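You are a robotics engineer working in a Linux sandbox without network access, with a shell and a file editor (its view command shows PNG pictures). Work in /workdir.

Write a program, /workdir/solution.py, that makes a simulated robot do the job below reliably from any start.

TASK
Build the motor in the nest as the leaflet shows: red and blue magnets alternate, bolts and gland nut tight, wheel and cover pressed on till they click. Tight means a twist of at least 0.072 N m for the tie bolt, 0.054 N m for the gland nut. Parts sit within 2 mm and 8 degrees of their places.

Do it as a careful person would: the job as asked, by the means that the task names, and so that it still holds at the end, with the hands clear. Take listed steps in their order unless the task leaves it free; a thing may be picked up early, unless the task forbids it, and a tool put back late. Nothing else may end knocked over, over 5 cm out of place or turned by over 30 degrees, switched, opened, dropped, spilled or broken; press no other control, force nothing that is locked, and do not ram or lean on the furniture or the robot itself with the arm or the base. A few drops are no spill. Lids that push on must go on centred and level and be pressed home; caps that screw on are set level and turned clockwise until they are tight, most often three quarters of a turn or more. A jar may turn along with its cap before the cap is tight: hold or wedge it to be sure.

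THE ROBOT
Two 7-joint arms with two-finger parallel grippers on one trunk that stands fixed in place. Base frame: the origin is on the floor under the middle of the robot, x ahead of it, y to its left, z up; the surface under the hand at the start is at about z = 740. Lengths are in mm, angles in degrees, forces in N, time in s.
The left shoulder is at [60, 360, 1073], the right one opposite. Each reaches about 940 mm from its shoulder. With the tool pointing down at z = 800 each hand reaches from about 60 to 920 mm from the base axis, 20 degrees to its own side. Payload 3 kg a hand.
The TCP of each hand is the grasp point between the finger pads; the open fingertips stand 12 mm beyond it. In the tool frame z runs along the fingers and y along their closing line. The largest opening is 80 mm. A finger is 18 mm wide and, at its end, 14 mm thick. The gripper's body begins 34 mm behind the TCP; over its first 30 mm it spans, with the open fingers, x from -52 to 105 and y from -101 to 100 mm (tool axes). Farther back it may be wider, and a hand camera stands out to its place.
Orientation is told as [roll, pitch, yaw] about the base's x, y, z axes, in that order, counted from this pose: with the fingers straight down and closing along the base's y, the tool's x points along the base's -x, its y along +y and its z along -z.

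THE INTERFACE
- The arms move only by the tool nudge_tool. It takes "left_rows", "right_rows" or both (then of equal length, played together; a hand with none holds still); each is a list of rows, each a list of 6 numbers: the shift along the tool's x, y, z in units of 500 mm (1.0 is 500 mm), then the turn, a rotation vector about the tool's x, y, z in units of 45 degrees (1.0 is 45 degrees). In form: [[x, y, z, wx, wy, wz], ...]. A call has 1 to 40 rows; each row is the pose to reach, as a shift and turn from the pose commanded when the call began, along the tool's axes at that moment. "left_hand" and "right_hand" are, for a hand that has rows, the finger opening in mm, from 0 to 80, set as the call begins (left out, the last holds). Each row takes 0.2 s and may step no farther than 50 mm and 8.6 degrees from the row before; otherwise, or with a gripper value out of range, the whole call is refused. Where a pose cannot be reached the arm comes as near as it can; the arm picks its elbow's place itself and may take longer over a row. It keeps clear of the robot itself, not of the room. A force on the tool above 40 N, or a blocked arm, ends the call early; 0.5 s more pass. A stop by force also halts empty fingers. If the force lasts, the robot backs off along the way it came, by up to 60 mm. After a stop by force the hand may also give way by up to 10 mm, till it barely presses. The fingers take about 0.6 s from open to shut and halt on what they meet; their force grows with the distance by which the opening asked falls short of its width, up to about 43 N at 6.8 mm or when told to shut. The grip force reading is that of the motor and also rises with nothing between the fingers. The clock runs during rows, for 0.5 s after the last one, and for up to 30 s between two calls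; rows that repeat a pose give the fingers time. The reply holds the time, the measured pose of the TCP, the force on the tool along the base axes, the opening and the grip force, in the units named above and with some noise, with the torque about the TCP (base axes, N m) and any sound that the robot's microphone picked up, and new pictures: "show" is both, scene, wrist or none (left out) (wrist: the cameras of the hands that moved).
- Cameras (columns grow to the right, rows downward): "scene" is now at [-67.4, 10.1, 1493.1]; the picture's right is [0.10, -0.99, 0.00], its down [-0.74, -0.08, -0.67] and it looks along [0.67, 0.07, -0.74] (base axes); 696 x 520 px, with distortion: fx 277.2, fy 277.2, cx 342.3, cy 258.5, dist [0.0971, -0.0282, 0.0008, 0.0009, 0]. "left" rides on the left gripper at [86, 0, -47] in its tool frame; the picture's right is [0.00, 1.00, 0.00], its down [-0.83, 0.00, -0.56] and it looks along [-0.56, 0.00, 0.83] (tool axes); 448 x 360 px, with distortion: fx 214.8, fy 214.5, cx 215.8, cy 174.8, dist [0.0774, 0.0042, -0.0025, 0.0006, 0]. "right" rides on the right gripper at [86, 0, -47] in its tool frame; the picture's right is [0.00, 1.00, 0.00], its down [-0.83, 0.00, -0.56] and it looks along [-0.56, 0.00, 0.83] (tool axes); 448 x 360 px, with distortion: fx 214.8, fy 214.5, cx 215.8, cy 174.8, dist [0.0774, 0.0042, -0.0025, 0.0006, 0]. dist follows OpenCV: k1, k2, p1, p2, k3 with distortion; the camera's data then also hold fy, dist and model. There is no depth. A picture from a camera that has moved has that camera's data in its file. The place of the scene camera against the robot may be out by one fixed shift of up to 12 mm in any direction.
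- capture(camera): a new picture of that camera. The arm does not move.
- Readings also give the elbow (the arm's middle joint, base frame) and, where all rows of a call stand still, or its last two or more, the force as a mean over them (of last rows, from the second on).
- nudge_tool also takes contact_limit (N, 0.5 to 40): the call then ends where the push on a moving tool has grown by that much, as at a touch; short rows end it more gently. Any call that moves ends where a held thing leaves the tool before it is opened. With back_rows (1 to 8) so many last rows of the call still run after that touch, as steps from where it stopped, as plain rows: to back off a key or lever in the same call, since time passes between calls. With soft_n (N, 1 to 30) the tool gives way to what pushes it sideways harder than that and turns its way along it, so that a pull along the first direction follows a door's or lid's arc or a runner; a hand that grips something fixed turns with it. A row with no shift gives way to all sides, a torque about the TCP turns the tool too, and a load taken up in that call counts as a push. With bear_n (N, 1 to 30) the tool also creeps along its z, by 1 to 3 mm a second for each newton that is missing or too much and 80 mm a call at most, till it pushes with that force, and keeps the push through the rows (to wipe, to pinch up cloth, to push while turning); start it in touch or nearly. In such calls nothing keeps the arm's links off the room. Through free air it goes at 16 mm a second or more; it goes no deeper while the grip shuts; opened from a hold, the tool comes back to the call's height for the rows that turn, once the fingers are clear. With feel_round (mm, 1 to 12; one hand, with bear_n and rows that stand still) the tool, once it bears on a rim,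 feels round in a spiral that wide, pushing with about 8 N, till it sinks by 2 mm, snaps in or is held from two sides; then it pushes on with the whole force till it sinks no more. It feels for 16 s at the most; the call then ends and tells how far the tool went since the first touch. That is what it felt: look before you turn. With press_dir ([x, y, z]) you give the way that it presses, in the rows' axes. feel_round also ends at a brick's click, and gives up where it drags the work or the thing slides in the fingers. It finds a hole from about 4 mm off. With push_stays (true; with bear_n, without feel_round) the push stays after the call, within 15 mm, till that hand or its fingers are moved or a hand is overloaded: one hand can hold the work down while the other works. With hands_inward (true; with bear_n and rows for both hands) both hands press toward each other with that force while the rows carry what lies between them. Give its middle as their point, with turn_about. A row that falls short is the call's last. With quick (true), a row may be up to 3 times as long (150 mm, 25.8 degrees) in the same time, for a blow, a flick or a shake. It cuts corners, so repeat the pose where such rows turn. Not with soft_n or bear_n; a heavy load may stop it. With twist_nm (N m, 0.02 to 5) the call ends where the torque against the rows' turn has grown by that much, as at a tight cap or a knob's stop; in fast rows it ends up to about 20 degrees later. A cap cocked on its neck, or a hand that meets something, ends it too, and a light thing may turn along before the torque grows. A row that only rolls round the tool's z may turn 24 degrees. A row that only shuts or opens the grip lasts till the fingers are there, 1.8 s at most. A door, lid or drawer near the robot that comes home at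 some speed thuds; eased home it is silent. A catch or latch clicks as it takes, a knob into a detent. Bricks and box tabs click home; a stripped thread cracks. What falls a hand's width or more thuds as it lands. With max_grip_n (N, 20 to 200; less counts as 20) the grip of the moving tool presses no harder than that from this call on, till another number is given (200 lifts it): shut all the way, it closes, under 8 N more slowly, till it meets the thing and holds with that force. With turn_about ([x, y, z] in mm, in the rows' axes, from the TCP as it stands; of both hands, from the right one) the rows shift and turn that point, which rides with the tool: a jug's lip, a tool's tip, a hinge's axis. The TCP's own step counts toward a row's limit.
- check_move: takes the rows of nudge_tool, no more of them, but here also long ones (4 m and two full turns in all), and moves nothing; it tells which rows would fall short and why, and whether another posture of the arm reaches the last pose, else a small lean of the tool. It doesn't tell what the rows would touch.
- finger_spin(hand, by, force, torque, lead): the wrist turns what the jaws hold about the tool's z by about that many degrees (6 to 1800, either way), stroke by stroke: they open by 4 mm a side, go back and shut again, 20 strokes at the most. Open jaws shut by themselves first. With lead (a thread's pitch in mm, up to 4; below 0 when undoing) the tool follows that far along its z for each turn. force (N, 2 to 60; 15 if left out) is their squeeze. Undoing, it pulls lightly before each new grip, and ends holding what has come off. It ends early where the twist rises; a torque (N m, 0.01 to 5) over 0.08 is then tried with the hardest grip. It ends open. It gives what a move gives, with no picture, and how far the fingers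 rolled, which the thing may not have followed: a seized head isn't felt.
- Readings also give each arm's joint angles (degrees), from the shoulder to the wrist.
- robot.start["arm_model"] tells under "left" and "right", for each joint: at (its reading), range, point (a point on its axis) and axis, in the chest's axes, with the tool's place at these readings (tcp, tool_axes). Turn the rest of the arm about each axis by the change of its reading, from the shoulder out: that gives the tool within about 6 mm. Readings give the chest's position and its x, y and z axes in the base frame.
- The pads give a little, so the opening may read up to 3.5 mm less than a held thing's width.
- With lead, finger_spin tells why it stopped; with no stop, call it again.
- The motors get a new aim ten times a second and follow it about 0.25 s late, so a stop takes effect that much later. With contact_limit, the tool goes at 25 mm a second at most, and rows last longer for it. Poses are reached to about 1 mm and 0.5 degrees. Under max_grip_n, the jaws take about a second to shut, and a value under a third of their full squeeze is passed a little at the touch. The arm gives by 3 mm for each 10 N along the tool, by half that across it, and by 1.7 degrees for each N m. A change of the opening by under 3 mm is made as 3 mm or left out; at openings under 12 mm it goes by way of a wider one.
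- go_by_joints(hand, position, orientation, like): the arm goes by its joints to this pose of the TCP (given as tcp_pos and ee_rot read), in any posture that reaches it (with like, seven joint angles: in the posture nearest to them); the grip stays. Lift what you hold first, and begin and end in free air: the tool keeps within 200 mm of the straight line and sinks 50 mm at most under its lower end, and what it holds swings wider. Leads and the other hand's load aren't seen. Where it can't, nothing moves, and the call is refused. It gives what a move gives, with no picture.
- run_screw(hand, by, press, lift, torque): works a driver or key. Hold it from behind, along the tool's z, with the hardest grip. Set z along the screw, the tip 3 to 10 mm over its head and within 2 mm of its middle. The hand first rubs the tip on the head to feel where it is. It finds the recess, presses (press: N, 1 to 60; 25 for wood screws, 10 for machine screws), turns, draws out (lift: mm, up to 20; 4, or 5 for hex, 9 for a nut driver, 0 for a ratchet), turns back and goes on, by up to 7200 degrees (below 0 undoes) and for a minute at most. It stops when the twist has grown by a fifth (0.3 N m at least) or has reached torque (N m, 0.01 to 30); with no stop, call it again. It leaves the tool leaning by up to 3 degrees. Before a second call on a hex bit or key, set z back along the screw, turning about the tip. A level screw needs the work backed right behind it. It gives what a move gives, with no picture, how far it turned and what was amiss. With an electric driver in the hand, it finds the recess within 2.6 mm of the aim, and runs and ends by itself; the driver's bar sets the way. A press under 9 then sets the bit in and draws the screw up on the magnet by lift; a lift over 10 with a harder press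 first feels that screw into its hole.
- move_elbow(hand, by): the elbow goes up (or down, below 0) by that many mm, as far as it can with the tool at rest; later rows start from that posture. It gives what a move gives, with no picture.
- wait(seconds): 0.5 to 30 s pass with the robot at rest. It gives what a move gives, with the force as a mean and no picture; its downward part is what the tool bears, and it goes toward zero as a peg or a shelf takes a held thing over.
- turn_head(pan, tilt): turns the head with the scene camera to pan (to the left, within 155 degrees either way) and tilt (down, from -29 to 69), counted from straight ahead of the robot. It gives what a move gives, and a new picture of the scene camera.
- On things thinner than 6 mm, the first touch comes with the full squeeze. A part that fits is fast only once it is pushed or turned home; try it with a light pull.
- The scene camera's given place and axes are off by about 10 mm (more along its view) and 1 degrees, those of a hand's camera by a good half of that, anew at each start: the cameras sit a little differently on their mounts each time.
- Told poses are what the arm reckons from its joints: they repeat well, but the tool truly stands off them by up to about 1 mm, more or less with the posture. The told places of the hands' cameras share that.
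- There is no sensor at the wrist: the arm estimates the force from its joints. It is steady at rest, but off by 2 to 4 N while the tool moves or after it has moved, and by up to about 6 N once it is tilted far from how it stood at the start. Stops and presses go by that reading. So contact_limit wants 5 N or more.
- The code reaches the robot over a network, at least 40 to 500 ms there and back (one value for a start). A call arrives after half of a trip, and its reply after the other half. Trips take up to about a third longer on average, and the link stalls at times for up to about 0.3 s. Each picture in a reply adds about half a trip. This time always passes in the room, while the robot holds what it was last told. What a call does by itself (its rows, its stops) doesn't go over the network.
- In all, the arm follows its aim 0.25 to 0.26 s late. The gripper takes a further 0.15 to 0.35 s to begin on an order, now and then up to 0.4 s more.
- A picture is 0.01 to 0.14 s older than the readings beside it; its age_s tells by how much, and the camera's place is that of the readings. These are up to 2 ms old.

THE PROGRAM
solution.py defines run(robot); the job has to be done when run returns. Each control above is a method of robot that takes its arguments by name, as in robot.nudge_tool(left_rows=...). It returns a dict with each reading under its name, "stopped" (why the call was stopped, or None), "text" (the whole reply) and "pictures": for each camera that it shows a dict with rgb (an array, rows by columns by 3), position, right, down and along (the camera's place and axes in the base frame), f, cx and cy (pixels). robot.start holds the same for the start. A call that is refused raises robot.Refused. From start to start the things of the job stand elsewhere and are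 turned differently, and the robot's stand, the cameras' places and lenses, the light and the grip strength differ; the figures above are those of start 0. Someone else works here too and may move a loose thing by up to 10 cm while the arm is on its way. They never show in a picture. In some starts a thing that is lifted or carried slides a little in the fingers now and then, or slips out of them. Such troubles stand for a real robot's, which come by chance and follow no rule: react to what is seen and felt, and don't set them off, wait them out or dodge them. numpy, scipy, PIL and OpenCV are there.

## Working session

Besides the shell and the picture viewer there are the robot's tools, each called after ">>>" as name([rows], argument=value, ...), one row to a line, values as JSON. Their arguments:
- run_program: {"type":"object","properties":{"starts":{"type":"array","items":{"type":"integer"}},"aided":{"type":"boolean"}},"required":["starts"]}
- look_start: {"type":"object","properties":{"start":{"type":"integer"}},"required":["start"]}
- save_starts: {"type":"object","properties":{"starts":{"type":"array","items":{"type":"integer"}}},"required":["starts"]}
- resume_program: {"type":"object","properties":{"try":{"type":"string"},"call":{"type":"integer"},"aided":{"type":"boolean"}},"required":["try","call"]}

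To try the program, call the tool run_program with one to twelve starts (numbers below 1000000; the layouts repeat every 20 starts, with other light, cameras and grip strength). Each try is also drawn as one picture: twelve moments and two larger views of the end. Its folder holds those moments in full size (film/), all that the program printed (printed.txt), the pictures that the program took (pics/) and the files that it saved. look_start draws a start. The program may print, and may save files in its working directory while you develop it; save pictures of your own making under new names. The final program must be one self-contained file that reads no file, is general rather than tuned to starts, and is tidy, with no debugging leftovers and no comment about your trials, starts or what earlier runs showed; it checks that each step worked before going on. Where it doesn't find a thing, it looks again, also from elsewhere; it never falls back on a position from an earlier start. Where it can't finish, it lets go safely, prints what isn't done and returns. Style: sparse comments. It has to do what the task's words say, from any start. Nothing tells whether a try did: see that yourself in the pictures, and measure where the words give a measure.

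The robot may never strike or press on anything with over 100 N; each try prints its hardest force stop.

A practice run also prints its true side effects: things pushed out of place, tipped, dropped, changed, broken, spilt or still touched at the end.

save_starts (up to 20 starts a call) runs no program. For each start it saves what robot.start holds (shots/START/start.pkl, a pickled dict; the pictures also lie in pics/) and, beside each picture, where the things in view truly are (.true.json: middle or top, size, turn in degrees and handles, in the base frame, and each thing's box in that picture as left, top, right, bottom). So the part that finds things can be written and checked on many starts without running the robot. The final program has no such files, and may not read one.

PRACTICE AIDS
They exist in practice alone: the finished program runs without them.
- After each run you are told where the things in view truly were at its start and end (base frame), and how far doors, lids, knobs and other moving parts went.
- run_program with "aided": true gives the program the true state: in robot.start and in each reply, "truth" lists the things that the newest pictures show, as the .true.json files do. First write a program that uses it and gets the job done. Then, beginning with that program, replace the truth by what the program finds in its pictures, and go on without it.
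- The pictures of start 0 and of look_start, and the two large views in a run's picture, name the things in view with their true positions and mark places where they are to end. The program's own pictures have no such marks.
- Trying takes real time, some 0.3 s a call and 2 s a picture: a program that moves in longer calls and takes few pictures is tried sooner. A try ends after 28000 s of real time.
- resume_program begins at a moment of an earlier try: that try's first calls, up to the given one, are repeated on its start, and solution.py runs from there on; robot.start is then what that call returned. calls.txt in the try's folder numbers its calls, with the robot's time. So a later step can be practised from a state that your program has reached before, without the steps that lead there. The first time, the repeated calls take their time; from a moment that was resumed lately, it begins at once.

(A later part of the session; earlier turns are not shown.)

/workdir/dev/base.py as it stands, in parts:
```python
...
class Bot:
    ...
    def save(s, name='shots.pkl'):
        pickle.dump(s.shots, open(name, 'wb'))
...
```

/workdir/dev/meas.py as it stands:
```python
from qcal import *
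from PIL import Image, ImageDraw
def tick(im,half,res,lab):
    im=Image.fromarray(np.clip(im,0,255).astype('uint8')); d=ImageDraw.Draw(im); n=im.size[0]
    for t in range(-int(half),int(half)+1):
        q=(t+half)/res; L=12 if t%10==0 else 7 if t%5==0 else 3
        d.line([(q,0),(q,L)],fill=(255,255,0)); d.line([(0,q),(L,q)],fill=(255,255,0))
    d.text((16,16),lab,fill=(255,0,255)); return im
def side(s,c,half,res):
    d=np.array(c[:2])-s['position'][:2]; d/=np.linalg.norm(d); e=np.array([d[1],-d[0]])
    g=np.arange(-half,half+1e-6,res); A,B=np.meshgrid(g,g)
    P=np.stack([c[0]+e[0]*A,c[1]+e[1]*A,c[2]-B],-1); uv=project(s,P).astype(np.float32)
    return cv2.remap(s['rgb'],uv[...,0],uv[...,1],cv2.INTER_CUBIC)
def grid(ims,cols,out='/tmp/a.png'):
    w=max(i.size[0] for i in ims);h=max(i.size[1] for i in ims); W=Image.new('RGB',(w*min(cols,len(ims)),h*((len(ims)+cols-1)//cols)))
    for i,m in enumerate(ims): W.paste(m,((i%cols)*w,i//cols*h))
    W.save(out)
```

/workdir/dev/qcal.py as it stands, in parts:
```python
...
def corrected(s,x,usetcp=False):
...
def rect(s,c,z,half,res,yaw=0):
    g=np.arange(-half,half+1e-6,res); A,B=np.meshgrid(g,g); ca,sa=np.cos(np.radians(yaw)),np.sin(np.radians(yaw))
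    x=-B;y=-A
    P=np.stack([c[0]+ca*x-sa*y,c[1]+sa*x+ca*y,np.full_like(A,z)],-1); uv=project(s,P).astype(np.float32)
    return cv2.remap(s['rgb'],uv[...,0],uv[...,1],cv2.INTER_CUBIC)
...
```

View /tmp/a.png

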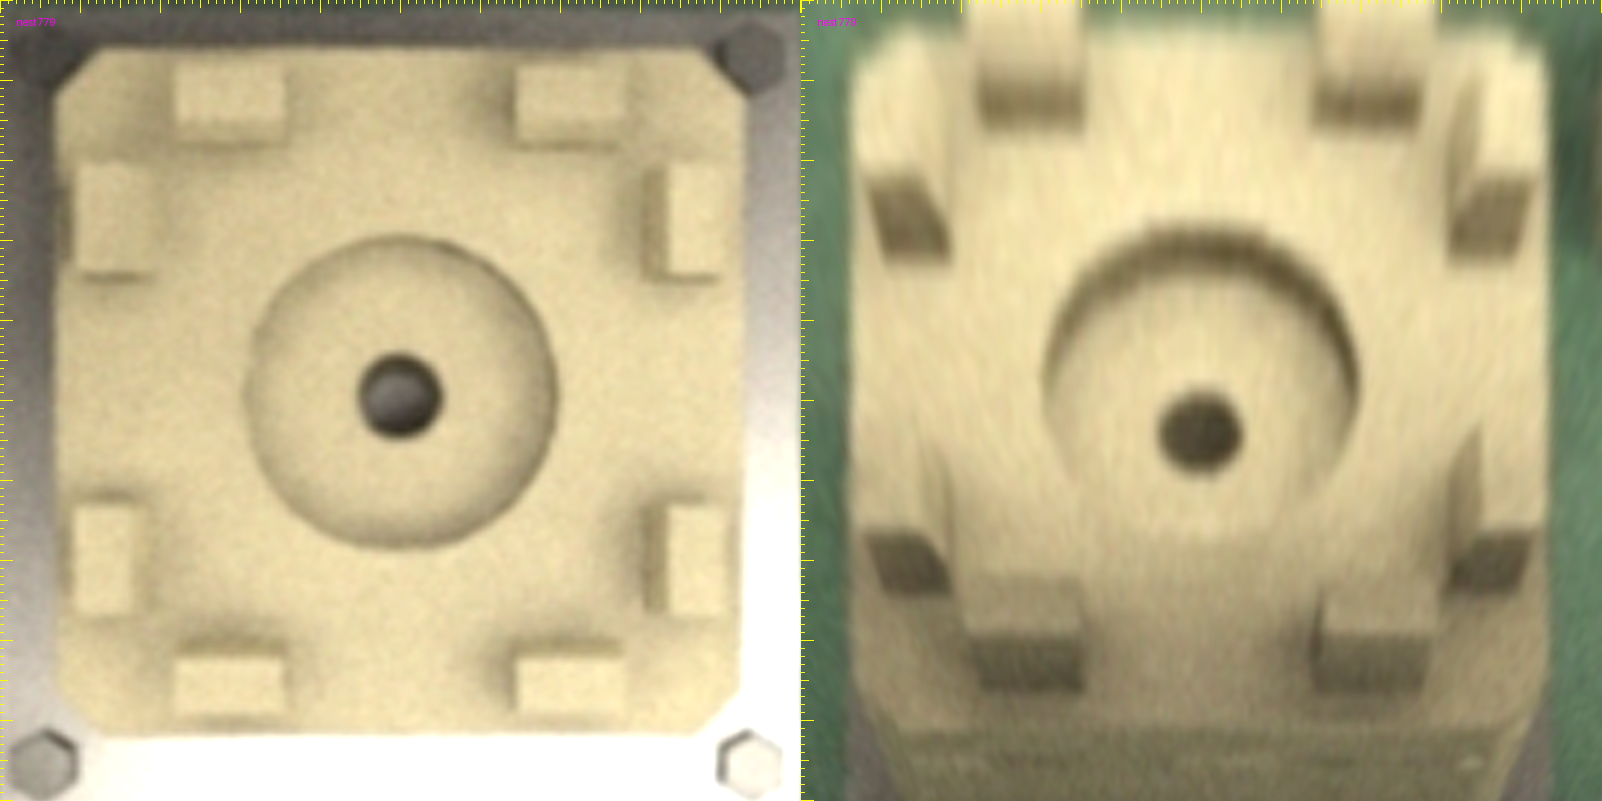

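```bash
cd /workdir/dev; cat > v1_geom.py <<'E'
"""Builds the brushless motor in its nest, following the leaflet's steps."""
import itertools

import cv2
import numpy as np
from scipy.spatial.transform import Rotation


# ---------------------------------------------------------------- poses

def pose(x=0.0, y=0.0, z=0.0, yaw=0.0, roll=0.0, pitch=0.0):
    T = np.eye(4)
    T[:3, :3] = Rotation.from_euler("xyz", [roll, pitch, yaw], degrees=True).as_matrix()
    T[:3, 3] = x, y, z
    return T


def twist(v):
    """Pose from a shift and a rotation vector in degrees."""
    T = np.eye(4)
    T[:3, :3] = Rotation.from_rotvec(v[3:6], degrees=True).as_matrix()
    T[:3, 3] = v[:3]
    return T


def untwist(T):
    return np.r_[T[:3, 3], Rotation.from_matrix(T[:3, :3]).as_rotvec(degrees=True)]


def inv(T):
    out = np.eye(4)
    out[:3, :3] = T[:3, :3].T
    out[:3, 3] = -T[:3, :3].T @ T[:3, 3]
    return out


def apply(T, points):
    return np.asarray(points, float) @ T[:3, :3].T + T[:3, 3]


def shifted(T, x=0.0, y=0.0, z=0.0):
    out = T.copy()
    out[:3, 3] += x, y, z
    return out


def wrap(angle, period=360.0):
    return (angle + period / 2) % period - period / 2


def yaw_of(T):
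    return np.degrees(np.arctan2(-T[0, 1], T[1, 1]))


def tilt_of(T):
    return np.degrees(np.arccos(np.clip(T[2, 2], -1, 1)))


def apart(A, B):
    return float(np.hypot(*(A[:2, 3] - B[:2, 3])))


DOWN = np.diag([-1.0, 1.0, -1.0, 1.0])


# ---------------------------------------------------------------- shapes

class Disc:
    def __init__(self, r, x=0.0, y=0.0):
        self.r, self.c = r, np.array([x, y], float)
        self.reach = r + np.hypot(x, y)

    def outside(self, q):
        return np.hypot(q[..., 0] - self.c[0], q[..., 1] - self.c[1]) - self.r

    def rim(self, step):
        n = 4 * max(3, int(np.pi * self.r / step / 2))
        a = (np.arange(n) + 0.5) * 2 * np.pi / n
        out = np.c_[np.cos(a), np.sin(a)]
        return self.c + self.r * out, out

    def sides(self, eye):
        d = eye[:2] - self.c
        if np.hypot(*d) < 1.2 * self.r:
            return np.zeros((0, 2)), np.zeros((0, 2))
        a = np.arctan2(d[1], d[0]) + np.arccos(self.r / np.hypot(*d)) * np.array([-1, 1])
        out = np.c_[np.cos(a), np.sin(a)]
        return self.c + self.r * out, out


class Poly:
    """Convex outline, corners given anticlockwise."""

    def __init__(self, corners):
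        self.p = np.array(corners, float)
        self.d = np.roll(self.p, -1, 0) - self.p
        self.n = np.c_[self.d[:, 1], -self.d[:, 0]] / np.linalg.norm(self.d, axis=1)[:, None]
        self.h = (self.n * self.p).sum(1)
        self.reach = np.linalg.norm(self.p, axis=1).max()

    def outside(self, q):
        return (q[..., :2] @ self.n.T - self.h).max(-1)

    def rim(self, step):
        points, out = [], []
        for p, d, n in zip(self.p, self.d, self.n):
            length = np.hypot(*d)
            k = max(1, int((length - 1.5) / step))
            along = 0.5 + (np.arange(k) - (k - 1) / 2) * step / length
            points.append(p + along[:, None] * d)
            out.append(np.tile(n, (k, 1)))
        return np.vstack(points), np.vstack(out)

    def sides(self, eye):
        front = self.n @ eye[:2] > self.h
        edge = front != np.roll(front, 1)
        out = self.n + np.roll(self.n, 1, 0)
        return self.p[edge], (out / np.linalg.norm(out, axis=1)[:, None])[edge]


def box(a, b, x=0.0, y=0.0, cut=0.0):
    """Rectangle of half sizes a, b, its corners cut by that much."""
    if not cut:
        return Poly([(x + a, y - b), (x + a, y + b), (x - a, y + b), (x - a, y - b)])
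    quarter = [(a, b - cut), (a - cut, b)]
    half = quarter + [(-u, v) for u, v in quarter[::-1]]
    return Poly(np.array(half + [(-u, -v) for u, v in half]) + (x, y))


def ngon(n, flat, turn=0.0):
    a = np.radians(turn + (np.arange(n) + 0.5) * 360 / n)
    return Poly(flat / np.cos(np.pi / n) * np.c_[np.cos(a), np.sin(a)])


class Slab:
    """An upright prism. show: its edges worth matching (top, sides, bottom, hole rims, hole floors)."""

    def __init__(self, outline, z0, z1, show="", holes=()):
        self.outline, self.z0, self.z1, self.show = outline, z0, z1, show
        self.holes = [h if isinstance(h, tuple) else (h, z0) for h in holes]

    def hides(self, points, eye, grow):
        n = int(np.clip((self.z1 - self.z0) / 2.0, 3, 14))
        levels = np.linspace(self.z0 + 0.1, self.z1 - 0.1, n)
        ray = eye - points
        t = (levels - points[:, 2:]) / (ray[:, 2:] + 1e-9)
        q = points[:, None, :2] + t[..., None] * ray[:, None, :2]
        inside = (t > 0.003) & (t < 1) & (self.outline.outside(q) < grow)
        for hole, floor in self.holes:
            inside &= ~((hole.outside(q) < -grow) & (levels >= floor))
        return inside.any(1)


class Shape:
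    """A thing made of slabs, with further marks (outline, z) on its faces."""

    def __init__(self, *slabs, marks=(), step=1.2):
        self.slabs, self.step = slabs, step
        rims = list(marks)
        for s in slabs:
            rims += [(s.outline, z) for key, z in (("t", s.z1), ("b", s.z0)) if key in s.show]
            rims += [(h, s.z1) for h, _ in s.holes if "h" in s.show]
            rims += [(h, floor) for h, floor in s.holes if "f" in s.show]
        self.rims = []
        for outline, z in rims:
            p, out = outline.rim(step)
            zero = np.zeros(len(p))
            self.rims.append((np.c_[p, zero + z], np.c_[-out[:, 1], out[:, 0], zero], np.c_[out, zero]))
        self.radius = max(s.outline.reach for s in slabs)
        self.height = max(s.z1 for s in slabs)

    def hides(self, points, eye, grow):
        return np.any([s.hides(points, eye, grow) for s in self.slabs], 0)

    def edges(self, eye):
        """Points, tangents, outward normals and curve numbers of the edges seen from eye."""
        curves = list(self.rims)
        for s in self.slabs:
            if "s" in s.show:
                p, out = s.outline.sides(eye)
                z = np.arange(s.z0 + 1, s.z1 - 0.5, 1.5 * self.step)
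                n = len(p) * len(z)
                curves.append((np.c_[np.repeat(p, len(z), 0), np.tile(z, len(p))], np.tile([0, 0, 1.0], (n, 1)),
                               np.c_[np.repeat(out, len(z), 0), np.zeros(n)]))
        ids = np.concatenate([np.full(len(c[0]), i) for i, c in enumerate(curves)])
        P, T, N = (np.vstack([c[k] for c in curves]) for k in range(3))
        seen = ~self.hides(P, eye, -0.25)
        return P[seen], T[seen], N[seen], ids[seen]


def fingers_shape(gap):
    """The fingers in the tool's frame, as far as they hide things from the hand's camera."""
    return Shape(*(Slab(box(a, b, 0, side * (gap / 2 + b + inset)), z0, z1)
                   for side in (-1, 1) for a, b, inset, z0, z1 in ((10, 8.5, -1, -12, 12.5), (11.5, 13, 0, -36, -10))))


# ---------------------------------------------------------------- pictures

class View:
    """One picture; told is the camera's pose as reported, camera the corrected one."""

    def __init__(self, picture, fix=np.eye(4), tool=None, gap=None):
        self.rgb = picture["rgb"]
        self.image = self.rgb.astype(np.float32)
        self.f = np.array([picture["f"], picture.get("fy", picture["f"])])
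        self.c = np.array([picture["cx"], picture["cy"]])
        self.dist = np.array(picture.get("dist", np.zeros(5)), float)
        self.told = np.eye(4)
        axes = np.array([picture["right"], picture["down"], picture["along"]]).T
        self.told[:3, :3] = Rotation.from_matrix(axes).as_matrix()
        self.told[:3, 3] = picture["position"]
        self.camera, self.tool, self.gap = self.told @ fix, tool, gap
        self.size = np.array(self.rgb.shape[1::-1])
        self._fields = {}
        grey = self.image.mean(2)
        self.noise = max(0.4, 1.48 * np.median(np.abs(cv2.Laplacian(grey, cv2.CV_32F))) / 3.0)

    def pixels(self, q):
        """Pixels of points given in the camera's frame."""
        depth = np.maximum(q[..., 2], 1e-3)
        x, y = np.clip(q[..., 0] / depth, -1.9, 1.9), np.clip(q[..., 1] / depth, -1.9, 1.9)
        k1, k2, p1, p2, k3 = self.dist
        r2 = np.minimum(x * x + y * y, 2.6)
        g = 1 + r2 * (k1 + r2 * (k2 + r2 * k3))
        return np.stack([x * g + 2 * p1 * x * y + p2 * (r2 + 2 * x * x),
                         y * g + p1 * (r2 + 2 * y * y) + 2 * p2 * x * y], -1) * self.f + self.c

    def project(self, points):
        return self.pixels(apply(inv(self.camera), points))

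    def on_level(self, uv, z):
        K = np.array([[self.f[0], 0, self.c[0]], [0, self.f[1], self.c[1]], [0, 0, 1]])
        n = cv2.undistortPoints(np.asarray(uv, float).reshape(-1, 1, 2), K, self.dist).reshape(-1, 2)
        rays = np.c_[n, np.ones(len(n))] @ self.camera[:3, :3].T
        return self.camera[:3, 3] + rays * (z - self.camera[2, 3]) / np.minimum(rays[:, 2:], -1e-3)

    def within(self, uv, border=3):
        return ((uv >= border) & (uv <= self.size - 1 - border)).all(-1)

    def field(self, blur):
        """Edge strength by direction, as a vector at twice the edge's angle, of length below 1."""
        if blur not in self._fields:
            soft = cv2.GaussianBlur(self.image, (0, 0), blur)
            gx, gy = (cv2.Sobel(soft, cv2.CV_32F, *d, ksize=3) / 8 for d in ((1, 0), (0, 1)))
            xx, yy, xy = (gx * gx).mean(2), (gy * gy).mean(2), (gx * gy).mean(2)
            level = (0.03 * soft.mean(2) + 1.0) / np.hypot(blur, 1.0) + 0.7 * self.noise / blur ** 2
            self._fields[blur] = np.dstack([xx - yy, 2 * xy]) / (xx + yy + level ** 2)[..., None]
        return self._fields[blur]


def sample(image, uv):
    flat = uv.reshape(-1, uv.shape[-2], 2).astype(np.float32)
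    out = cv2.remap(image, flat, None, cv2.INTER_LINEAR, borderMode=cv2.BORDER_REPLICATE)
    return out.reshape(uv.shape[:-1] + image.shape[2:])


def unhidden(view, points, others=()):
    """Which points (base frame) neither the fingers nor the other things hide."""
    seen = np.ones(len(points), bool)
    if view.tool is not None:
        others = [*others, (fingers_shape(view.gap), view.tool)]
    for shape, T in others:
        back = inv(T)
        seen &= ~shape.hides(apply(back, points), apply(back, view.camera[:3, 3]), 0.6)
    return seen


def visible_edges(view, shape, Q, others):
    """The edges that show with the shape at Q (camera frame): points, outward normals, curves, pixels, pixel normals."""
    P, T, N, ids = shape.edges(inv(Q)[:3, 3])
    uv = view.pixels(apply(Q, P))
    d = view.pixels(apply(Q, P + 0.1 * T)) - uv
    n = np.c_[d[:, 1], -d[:, 0]] / (np.linalg.norm(d, axis=1)[:, None] + 1e-9)
    keep = view.within(uv) & unhidden(view, apply(view.camera @ Q, P), others)
    return P[keep], N[keep], ids[keep], uv[keep], n[keep]


def nearest_edges(view, uv, n, window):
    """Offset along n to the best edge within the window, and a weight from its contrast."""
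    steps = np.arange(-window - 1.5, window + 1.51, 0.5)
    t = np.c_[-n[:, 1], n[:, 0]]
    line = uv[:, None] + steps[None, :, None] * n[:, None]
    profile = sum(sample(view.image, line + k * t[:, None]) for k in (-1.2, -0.4, 0.4, 1.2)) / 4
    slope = (profile[:, 4:] + 2 * profile[:, 3:-1] - 2 * profile[:, 1:-3] - profile[:, :-4]) / 4
    g = np.sqrt((slope ** 2).mean(2))
    at = steps[3:-3]
    mid = g[:, 1:-1]
    peaks = np.where((mid >= g[:, :-2]) & (mid >= g[:, 2:]), mid, 0)
    k = (np.sqrt(peaks) * np.exp(-0.5 * (at / (0.7 * window)) ** 2)).argmax(1)
    i = np.arange(len(k))
    a, b, c = g[i, k], g[i, k + 1], g[i, k + 2]
    offset = at[k] + 0.25 * (a - c) / np.minimum(a - 2 * b + c, -1e-6)
    level = 0.035 * profile.mean((1, 2)) + 0.8 * view.noise + 0.5
    strength = peaks[i, k] ** 2
    return np.clip(offset, -window - 1, window + 1), strength / (strength + level ** 2)


class Fit:
    def __init__(self, x, score, count, spread):
        self.x, self.score, self.count, self.spread = x, score, count, spread


def refine(views, shape, place, x0, sigma, others=(), windows=(4, 3, 2, 1.5, 1.5), start=None, slack=0.3):
    """Fits the numbers x, where place(x, view) is the shape's pose in the camera's frame, to the pictures' edges.

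    x0 and sigma are the prior; each curve may also grow or shrink by about slack mm."""
    x0, sigma = np.array(x0, float), np.array(sigma, float)
    x = x0.copy() if start is None else np.array(start, float)
    m, curves = len(x), len(shape.rims) + len(shape.slabs)
    grown = np.zeros(curves)
    prior = np.r_[1 / sigma ** 2, np.full(curves, 1 / slack ** 2)]
    for window in windows:
        rows = []
        for view in views:
            Q = place(x, view)
            P, N, ids, _, n = visible_edges(view, shape, Q, others)
            if len(P) < 4:
                continue
            P = P + N * grown[ids, None]
            uv = view.pixels(apply(Q, P))
            J = np.zeros((len(P), m + curves))
            for k in range(m):
                moved = view.pixels(apply(place(x + 0.01 * np.eye(m)[k], view), P))
                J[:, k] = ((moved - uv) * n).sum(1) / 0.01
            J[np.arange(len(P)), m + ids] = ((view.pixels(apply(Q, P + 0.01 * N)) - uv) * n).sum(1) / 0.01
            rows.append((J, *nearest_edges(view, uv, n, window)))
        if not rows:
            return Fit(x, 0.0, 0, sigma)
        J, r, w = (np.concatenate(c) for c in zip(*rows))
        step = np.zeros(m + curves)
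        for scale in (0.6, 0.4, 0.3):
            weight = w / (1 + ((r - J @ step) / (scale * window)) ** 2) ** 2
            H = J.T @ (J * weight[:, None]) + np.diag(prior)
            step = np.linalg.solve(H, J.T @ (weight * r) - prior * np.r_[x - x0, grown])
        x, grown = x + step[:m], grown + step[m:]
    score = float(np.mean(w * np.exp(-0.5 * ((r - J @ step) / 0.7) ** 2)))
    fit = Fit(x, score, len(r), np.sqrt(np.diag(np.linalg.inv(H))[:m]))
    fit.grown = grown
    return fit


def scan(view, shape, T, span, step, yaws=(0.0,), others=(), blur=1.2, most=160):
    """Scores of the shape moved from T over a level grid and turned: [(score, x, y, yaw)], best first."""
    g = np.arange(-int(span / step), int(span / step) + 1) * step
    shifts = np.array([(x, y, 0.0) for x in g for y in g])
    back = inv(view.camera)
    found = []
    for yaw in yaws:
        Q = back @ T @ pose(yaw=yaw)
        P, _, _, _, n = visible_edges(view, shape, Q, others)
        if len(P) < 12:
            continue
        pick = np.linspace(0, len(P) - 1, min(most, len(P))).astype(int)
        P, n = P[pick], n[pick]
        uv = view.pixels(apply(Q, P)[None] + (shifts @ back[:3, :3].T)[:, None])
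        along = np.c_[n[:, 0] ** 2 - n[:, 1] ** 2, 2 * n[:, 0] * n[:, 1]]
        score = ((sample(view.field(blur), uv) * along).sum(-1) * view.within(uv, 1)).mean(1)
        k = score.argmax()
        found.append((float(score[k]), shifts[k, 0], shifts[k, 1], yaw))
    return sorted(found, reverse=True)
E
cat > dv.py <<'E'
import pickle,os
from PIL import Image, ImageDraw
for f in ('v1_geom.py','v2_parts.py'):
    exec(open(os.path.join(os.path.dirname(os.path.abspath(__file__)),f)).read())
np.set_printoptions(precision=2,suppress=True,linewidth=170)
def mkview(s,fix=np.eye(4)):
    T=np.eye(4);T[:3,:3]=s['R'];T[:3,3]=s['p']
    return View(s,fix,T,s['gap'])
def overlay(view,items,others=(),scale=4,half=None,lab='',gain=1.2,size=None):
    pts=[visible_edges(view,sh,inv(view.camera)@T,others)[3] for sh,T in items]
    uv=np.vstack(pts+[view.project(items[0][1][None,:3,3])]); c=(uv.min(0)+uv.max(0))/2
    if half is None: half=int((uv.max(0)-uv.min(0)).max()/2+10)
    if size: scale=size/(2*half)
    u0,v0=np.round(c-half).astype(int)
    im=Image.fromarray(np.clip(view.image*gain,0,255).astype('uint8')).crop((u0,v0,u0+2*half,v0+2*half)).resize((int(2*half*scale),)*2,Image.BICUBIC)
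    d=ImageDraw.Draw(im)
    for p,col in zip(pts,[(255,0,255),(0,255,255),(255,255,0),(255,0,0)]*3):
        for u,v in (p-(u0,v0)+.5)*scale: d.rectangle([u-.6,v-.6,u+.6,v+.6],fill=col)
    im=im.rotate(180); ImageDraw.Draw(im).text((3,3),lab,fill=(255,255,0)); return im
def grid(ims,cols,out='/tmp/a.png'):
    w=max(i.size[0] for i in ims);h=max(i.size[1] for i in ims); W=Image.new('RGB',(w*min(cols,len(ims)),h*((len(ims)+cols-1)//cols)))
    for i,m in enumerate(ims): W.paste(m,((i%cols)*w,i//cols*h))
    W.save(out)
def dims(views,shape,T,others=(),window=2):
    """per curve: radial and z offsets"""
    A={}
    for v in views:
        Q=inv(v.camera)@T; P,N,ids,uv,n=visible_edges(v,shape,Q,others)
        r,w=nearest_edges(v,uv,n,window)
        a=((v.pixels(apply(Q,P+.01*N))-uv)*n).sum(1)/.01; b=((v.pixels(apply(Q,P+[0,0,.01]))-uv)*n).sum(1)/.01
        for i in set(ids):
            k=ids==i; A.setdefault(i,[]).append(np.c_[a[k],b[k],r[k],w[k],np.hypot(P[k,0],P[k,1]),P[k,2]])
    for i in sorted(A):
        M=np.vstack(A[i]); s=np.zeros(2)
        for _ in range(8):
            w=M[:,3]/(1+((M[:,2]-M[:,:2]@s)/.6)**2)**2; s=np.linalg.solve(M[:,:2].T@(M[:,:2]*w[:,None])+np.eye(2)*.5,M[:,:2].T@(w*M[:,2]))
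        print(f'   curve {i} r~{M[:,4].mean():.1f} z~{M[:,5].mean():.1f} n={len(M)} dr={s[0]:+.2f} dz={s[1]:+.2f} w={M[:,3].mean():.2f} fit={w.mean():.2f}')
E
cat > v2_parts.py <<'E'
NEST = Shape(Slab(box(60, 60), 0, 6, "t"),
             Slab(box(43, 43, cut=6), 6, 39, "ts", [(Disc(19.5), 36), Disc(5.3)]),
             *(Slab(box(*((4.6, 6.5, s * 35, t * 20.7) if k else (6.5, 4.6, t * 20.7, s * 35))), 39, 44)
               for k in (0, 1) for s in (-1, 1) for t in (-1, 1)),
             marks=[(Disc(19.5), 39), (Disc(5.3), 36)], step=2.0)
E
cat > t1.py <<'E'
from dv import *
import time
S=pickle.load(open('../runs/006_start16/shots.pkl','rb'))
FIX={}
for h in('left','right'):
    V=[mkview(s) for s in S if s['hand']==h and s['tag']=='nest']
    if h=='right': V=V[:8]
    t0=time.time()
    N0=pose(570,-50,740)
    off=[scan(v,NEST,N0,16,1.0)[0] for v in V]; print(np.array(off).T)
    # first guess from the per view places
    from scipy.optimize import least_squares
    pts=np.array([[0,0,39],[40,40,39],[-40,40,39],[0,-40,39]])
    uv=[v.project(apply(shifted(N0,o[1],o[2]),pts)) for v,o in zip(V,off)]
    place=lambda x,v: inv(v.told@twist(x[:6]))@N0@pose(*x[6:10])
    sig=np.array([6,6,6,.7,.7,.7,20,20,3,2])
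    r=least_squares(lambda x:np.concatenate([(v.pixels(apply(place(x,v),pts))-q).ravel()/2 for v,q in zip(V,uv)]+[x/sig]),np.zeros(10),loss='soft_l1')
    print(r.x)
    f=refine(V,NEST,place,np.zeros(10),sig,start=r.x,windows=(7,5,4,3,2,1.5,1.5))
    print(h,f.x,f.score,f.spread,f.grown,time.time()-t0); FIX[h]=twist(f.x[:6])
    for v in V: v.camera=v.told@FIX[h]
    T=N0@pose(*f.x[6:10]); dims(V,NEST,T)
    for v in V:
        g=refine([v],NEST,lambda x,v:inv(v.camera)@T@pose(*x),np.zeros(4),[5,5,5,5]); print('      ',g.x,round(g.score,2))
pickle.dump(FIX,open('fix16.pkl','wb'))
grid([overlay(v,[(NEST,T)],size=520) for v in V[1:4]],3)
E
python3 t1.py
```

```text
[[ 0.7   0.67  0.68  0.74  0.69  0.76  0.72  0.71  0.75  0.54]
 [-6.   -6.   -7.   -5.   -1.    3.   -3.    1.   -6.   -6.  ]
 [-2.   -2.   -1.    3.    6.    6.   -6.   -6.   -1.   -2.  ]
 [ 0.    0.    0.    0.    0.    0.    0.    0.    0.    0.  ]]
[ 1.02  6.81  0.75 -0.04  0.26  0.29  0.15  0.09  3.19 -0.2 ]
left [ 1.44  7.72 -0.23  0.43 -0.    0.53  0.17 -0.08  1.64  0.02] 0.7232785338878488 [0.13 0.22 0.14 0.05 0.04 0.05 0.03 0.03 0.23 0.07] [-0.   -0.04  0.95 -0.48 -0.62  0.    0.    0.    0.    0.    0.    0.    0.    0.  ] 0.8725419044494629
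   curve 0 r~19.5 z~39.0 n=600 dr=-0.01 dz=+0.06 w=0.84 fit=0.69
   curve 1 r~5.3 z~36.0 n=160 dr=-0.02 dz=-0.67 w=0.98 fit=0.82
   curve 2 r~69.2 z~6.0 n=1636 dr=+0.77 dz=+0.06 w=0.83 fit=0.36
   curve 3 r~48.3 z~39.0 n=1402 dr=-0.53 dz=+0.27 w=0.82 fit=0.57
   curve 4 r~56.7 z~22.0 n=220 dr=-0.67 dz=-0.00 w=0.75 fit=0.49
       [-0.65  0.11  0.76  0.1 ] 0.76
       [-2.    0.01  2.33 -0.  ] 0.7
       [-0.82  0.07  0.58  0.1 ] 0.66
       [-0.19  0.01  0.44 -0.07] 0.73
       [ 0.18  0.04 -0.02 -0.23] 0.69
       [ 0.49  0.55  0.68 -0.17] 0.73
       [-0.26 -0.06  0.79  0.21] 0.73
       [-0.01 -0.36  0.63  0.14] 0.76
       [-0.57 -0.    0.86  0.01] 0.78
       [ 0.59 -0.   -0.11  0.1 ] 0.69
[[ 0.51  0.58  0.42  0.47  0.6   0.5   0.57  0.57]
 [-7.   -7.   -6.   -8.   -2.    5.   -1.    0.  ]
 [ 1.    0.    0.   -7.   -8.   -7.    7.    6.  ]
 [ 0.    0.    0.    0.    0.    0.    0.    0.  ]]
[-0.99  5.49  4.24 -0.25 -0.09 -0.15  0.01 -0.98  0.16  0.13]
right [-2.4   3.42  7.83 -0.88  0.19  0.02 -0.23 -0.98  0.23 -0.24] 0.7194650571897584 [0.17 1.47 2.15 0.05 0.07 0.13 0.04 0.04 2.59 0.14] [ 0.04  0.06  0.73 -0.54 -0.64  0.    0.    0.    0.    0.    0.    0.    0.    0.  ] 0.582935094833374
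   curve 0 r~19.5 z~39.0 n=480 dr=+0.03 dz=+0.09 w=0.89 fit=0.61
   curve 1 r~5.3 z~36.0 n=128 dr=+0.14 dz=-0.67 w=0.98 fit=0.67
   curve 2 r~69.3 z~6.0 n=1188 dr=+0.70 dz=-0.28 w=0.87 fit=0.51
   curve 3 r~48.3 z~39.0 n=1116 dr=-0.55 dz=+0.15 w=0.85 fit=0.50
   curve 4 r~56.7 z~22.0 n=176 dr=-0.69 dz=+0.00 w=0.71 fit=0.44
       [-0.33  0.01  0.66 -0.05] 0.8
       [-1.27 -0.03  1.97 -0.1 ] 0.77
       [-0.24  0.12  0.22 -0.1 ] 0.76
       [-0.02 -0.13  0.44 -0.01] 0.78
       [ 0.02 -0.22 -0.2  -0.04] 0.79
       [-0.2  -0.15  0.21  0.04] 0.79
       [-0.29 -0.2  -0.97 -0.17] 0.78
       [-0.55 -0.37 -0.85 -0.19] 0.79
```

View /tmp/a.png

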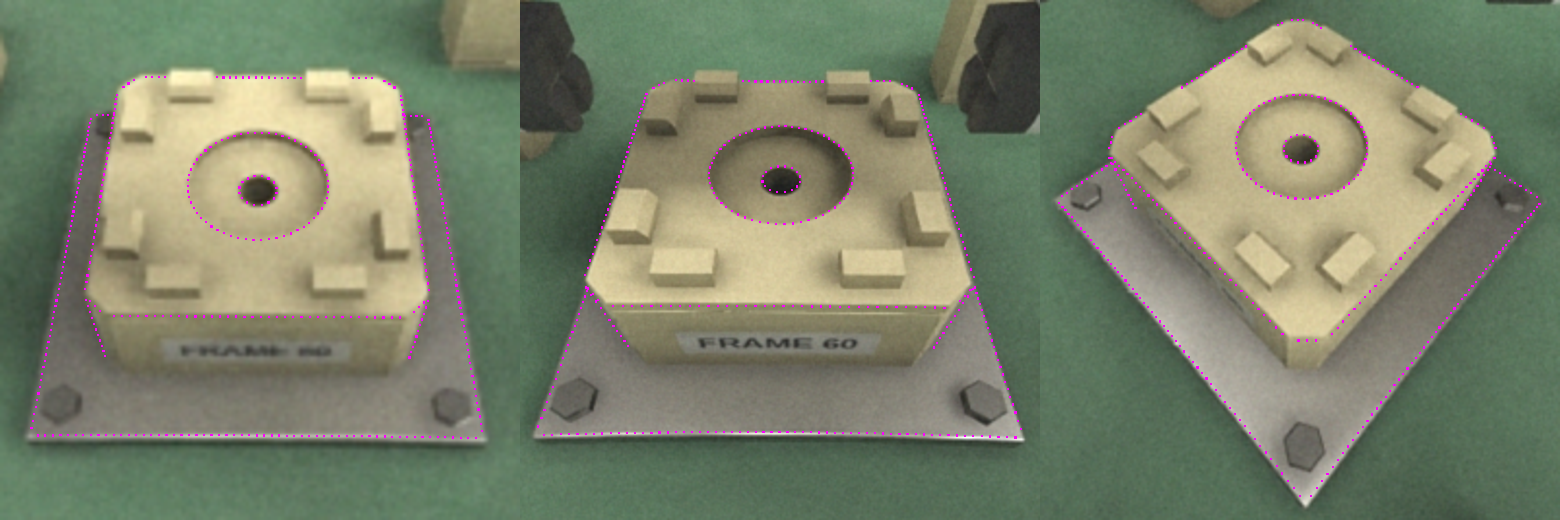

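```bash
cd /workdir/dev; sed -i 's/box(60, 60), 0, 6/box(61, 61), 0, 6/; s/box(43, 43, cut=6)/box(42.4, 42.4, cut=6)/; s/(Disc(19.5), 36)/(Disc(19.5), 35.3)/; s/(Disc(5.3), 36)/(Disc(5.3), 35.3)/' v2_parts.py
sed -i 's/^    for v in V:$/    for v in V[:0]:/; s/; print(np.array(off).T)//; s/print(r.x)/pass/; s/sig=np.array(\[6,6,6,.7,.7,.7,20,20,3,2\])/sig=np.array([6,6,6,.7,.7,.7,20,20,3 if h=="left" else .1,2])/' t1.py; python3 t1.py
python3 - <<'E'
from meas import *
FIX=pickle.load(open('fix16.pkl','rb'))
S1=pickle.load(open('../runs/005_start16/shots.pkl','rb'))
ut=lambda T:np.r_[T[:3,3],np.degrees(Rot.from_matrix(T[:3,:3]).as_rotvec())]
C=[corrected(s,ut(FIX[s['hand']])) for s in S1]; pickle.dump(C,open('survey.pkl','wb'))
r=.125
ims=[tick(side(C[31],[725,112,825],33,r)*1.4,33,r,'rotor c825'),tick(side(C[31],[725,112,772],33,r)*1.6,33,r,'rotor c772'),tick(rect(C[29],[725,112],812,20,r*20/33)*1.6,20,r*20/33,'rotor 812'),
tick(rect(C[7],[412,68],750,33,r,-48)*.9,33,r,'flange 750'),tick(side(C[9],[412,68,750],45,r*45/33)*1.6,45,r*45/33,'flange side c750'),tick(rect(C[14],[508,291],752,33,r,-47)*1.2,33,r,'shield 752')]
grid(ims,3)
E
```

```text
left [ 1.4   7.92 -0.18  0.48  0.02  0.55  0.16 -0.08  1.81  0.  ] 0.7288803167740975 [0.13 0.22 0.14 0.05 0.04 0.05 0.03 0.03 0.22 0.07] [-0.03 -0.02 -0.08  0.07  0.07  0.    0.    0.    0.    0.    0.    0.    0.    0.  ] 0.8351805210113525
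   curve 0 r~19.5 z~39.0 n=600 dr=-0.04 dz=+0.02 w=0.84 fit=0.69
   curve 1 r~5.3 z~35.3 n=160 dr=-0.02 dz=-0.01 w=0.98 fit=0.82
   curve 2 r~70.3 z~6.0 n=1722 dr=-0.06 dz=-0.46 w=0.86 fit=0.58
   curve 3 r~47.5 z~39.0 n=1349 dr=+0.03 dz=+0.24 w=0.81 fit=0.56
   curve 4 r~55.9 z~22.0 n=220 dr=+0.08 dz=-0.00 w=0.78 fit=0.52
right [-2.43  3.4   8.15 -0.82  0.2   0.04 -0.22 -0.99  0.   -0.25] 0.7167785614780174 [0.17 0.15 0.23 0.05 0.07 0.13 0.04 0.04 0.1  0.14] [ 0.01  0.13 -0.29  0.02  0.04  0.    0.    0.    0.    0.    0.    0.    0.    0.  ] 0.6119270324707031
   curve 0 r~19.5 z~39.0 n=480 dr=+0.01 dz=+0.04 w=0.89 fit=0.62
   curve 1 r~5.3 z~35.3 n=128 dr=+0.14 dz=-0.04 w=0.98 fit=0.68
   curve 2 r~70.4 z~6.0 n=1285 dr=-0.27 dz=-0.42 w=0.89 fit=0.54
   curve 3 r~47.5 z~39.0 n=1059 dr=+0.00 dz=+0.13 w=0.86 fit=0.51
   curve 4 r~55.9 z~22.0 n=176 dr=+0.03 dz=+0.00 w=0.80 fit=0.48
```

View /tmp/a.png

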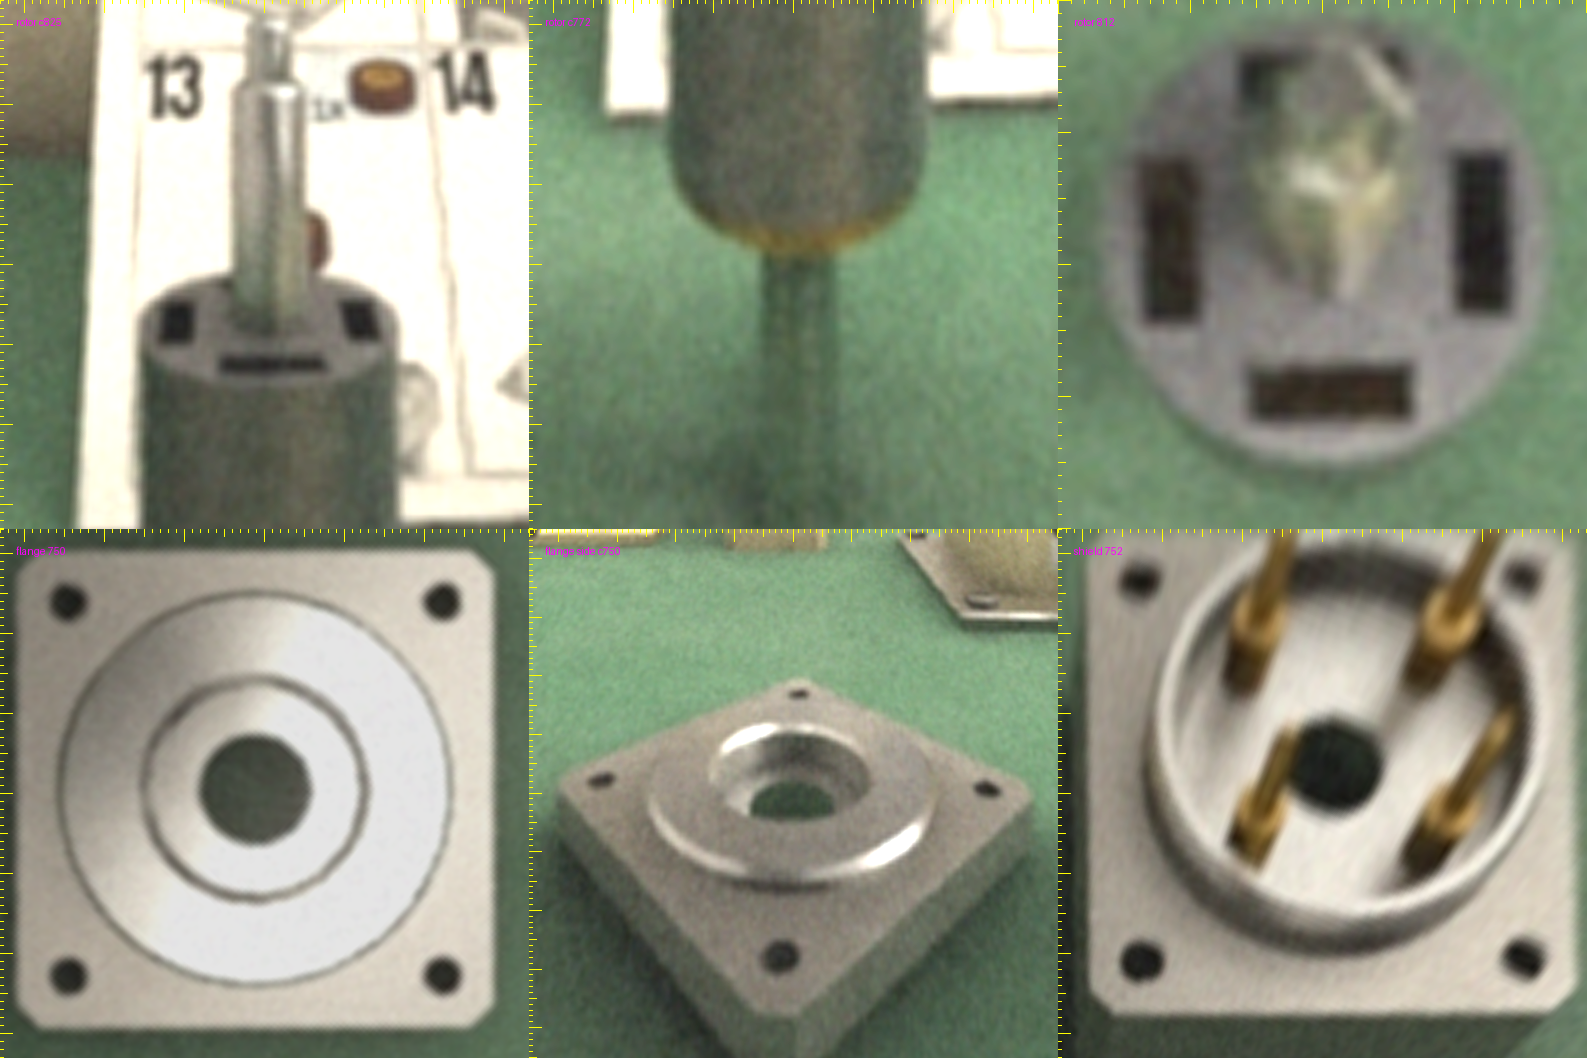

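```bash
cd /workdir/dev; sed -i 's/6, 39, "ts"/6, 40, "ts"/; s/35.3/36.2/g; s/39, 44)/40, 45)/; s/(Disc(19.5), 39)/(Disc(19.5), 40)/' v2_parts.py; python3 t1.py | grep -v curve
python3 - <<'E'
from meas import *
FIX=pickle.load(open('fix16.pkl','rb'))
S1=pickle.load(open('../runs/005_start16/shots.pkl','rb'))
ut=lambda T:np.r_[T[:3,3],np.degrees(Rot.from_matrix(T[:3,:3]).as_rotvec())]
C=[corrected(s,ut(FIX[s['hand']])) for s in S1]; pickle.dump(C,open('survey.pkl','wb'))
def R(k,c,z,h,lab,yaw=0,g=1.5): return tick(rect(C[k],c,z,h,h/200,yaw)*g,h,h/200,f'{lab} z{z} h{h}')
def Sd(k,c,h,lab,g=1.5): return tick(side(C[k],c,h,h/200)*g,h,h/200,f'{lab} side z{c[2]} h{h}')
ims=[R(33,[430,-134],792,36,'stator',120,2),Sd(38,[430,-134,780],50,'stator',2),R(46,[535,-360],759,25,'hall'),Sd(47,[535,-360,755],25,'hall'),
Sd(51,[451,-458,758],33,'cover',3),Sd(55,[323,-277,748],20,'nut'),Sd(46,[610,-397,745],20,'wheel'),Sd(44,[675,-177,800],20,'bolt',1.1),
R(23,[650,219],765,20,'bearing',0,1.1),Sd(21,[650,277,760],20,'ring'),Sd(17,[650,335,757],20,'washer'),Sd(41,[520,-202,762],20,'magnet',1.2)]
grid(ims,4)
E
```

```text
left [ 1.52  7.79 -0.85  0.5  -0.03  0.45  0.27 -0.05  0.6   0.12] 0.758217113783538 [0.13 0.2  0.13 0.05 0.04 0.05 0.03 0.03 0.2  0.06] [0.06 0.02 0.35 0.33 0.42 0.   0.   0.   0.   0.   0.   0.   0.   0.  ] 0.8371760845184326
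right [-2.58  3.89  6.7  -0.8   0.23  0.05 -0.13 -1.02  0.   -0.28] 0.7312095267181961 [0.16 0.14 0.23 0.05 0.06 0.12 0.04 0.04 0.1  0.14] [0.1  0.16 0.09 0.24 0.29 0.   0.   0.   0.   0.   0.   0.   0.   0.  ] 0.6851210594177246
```

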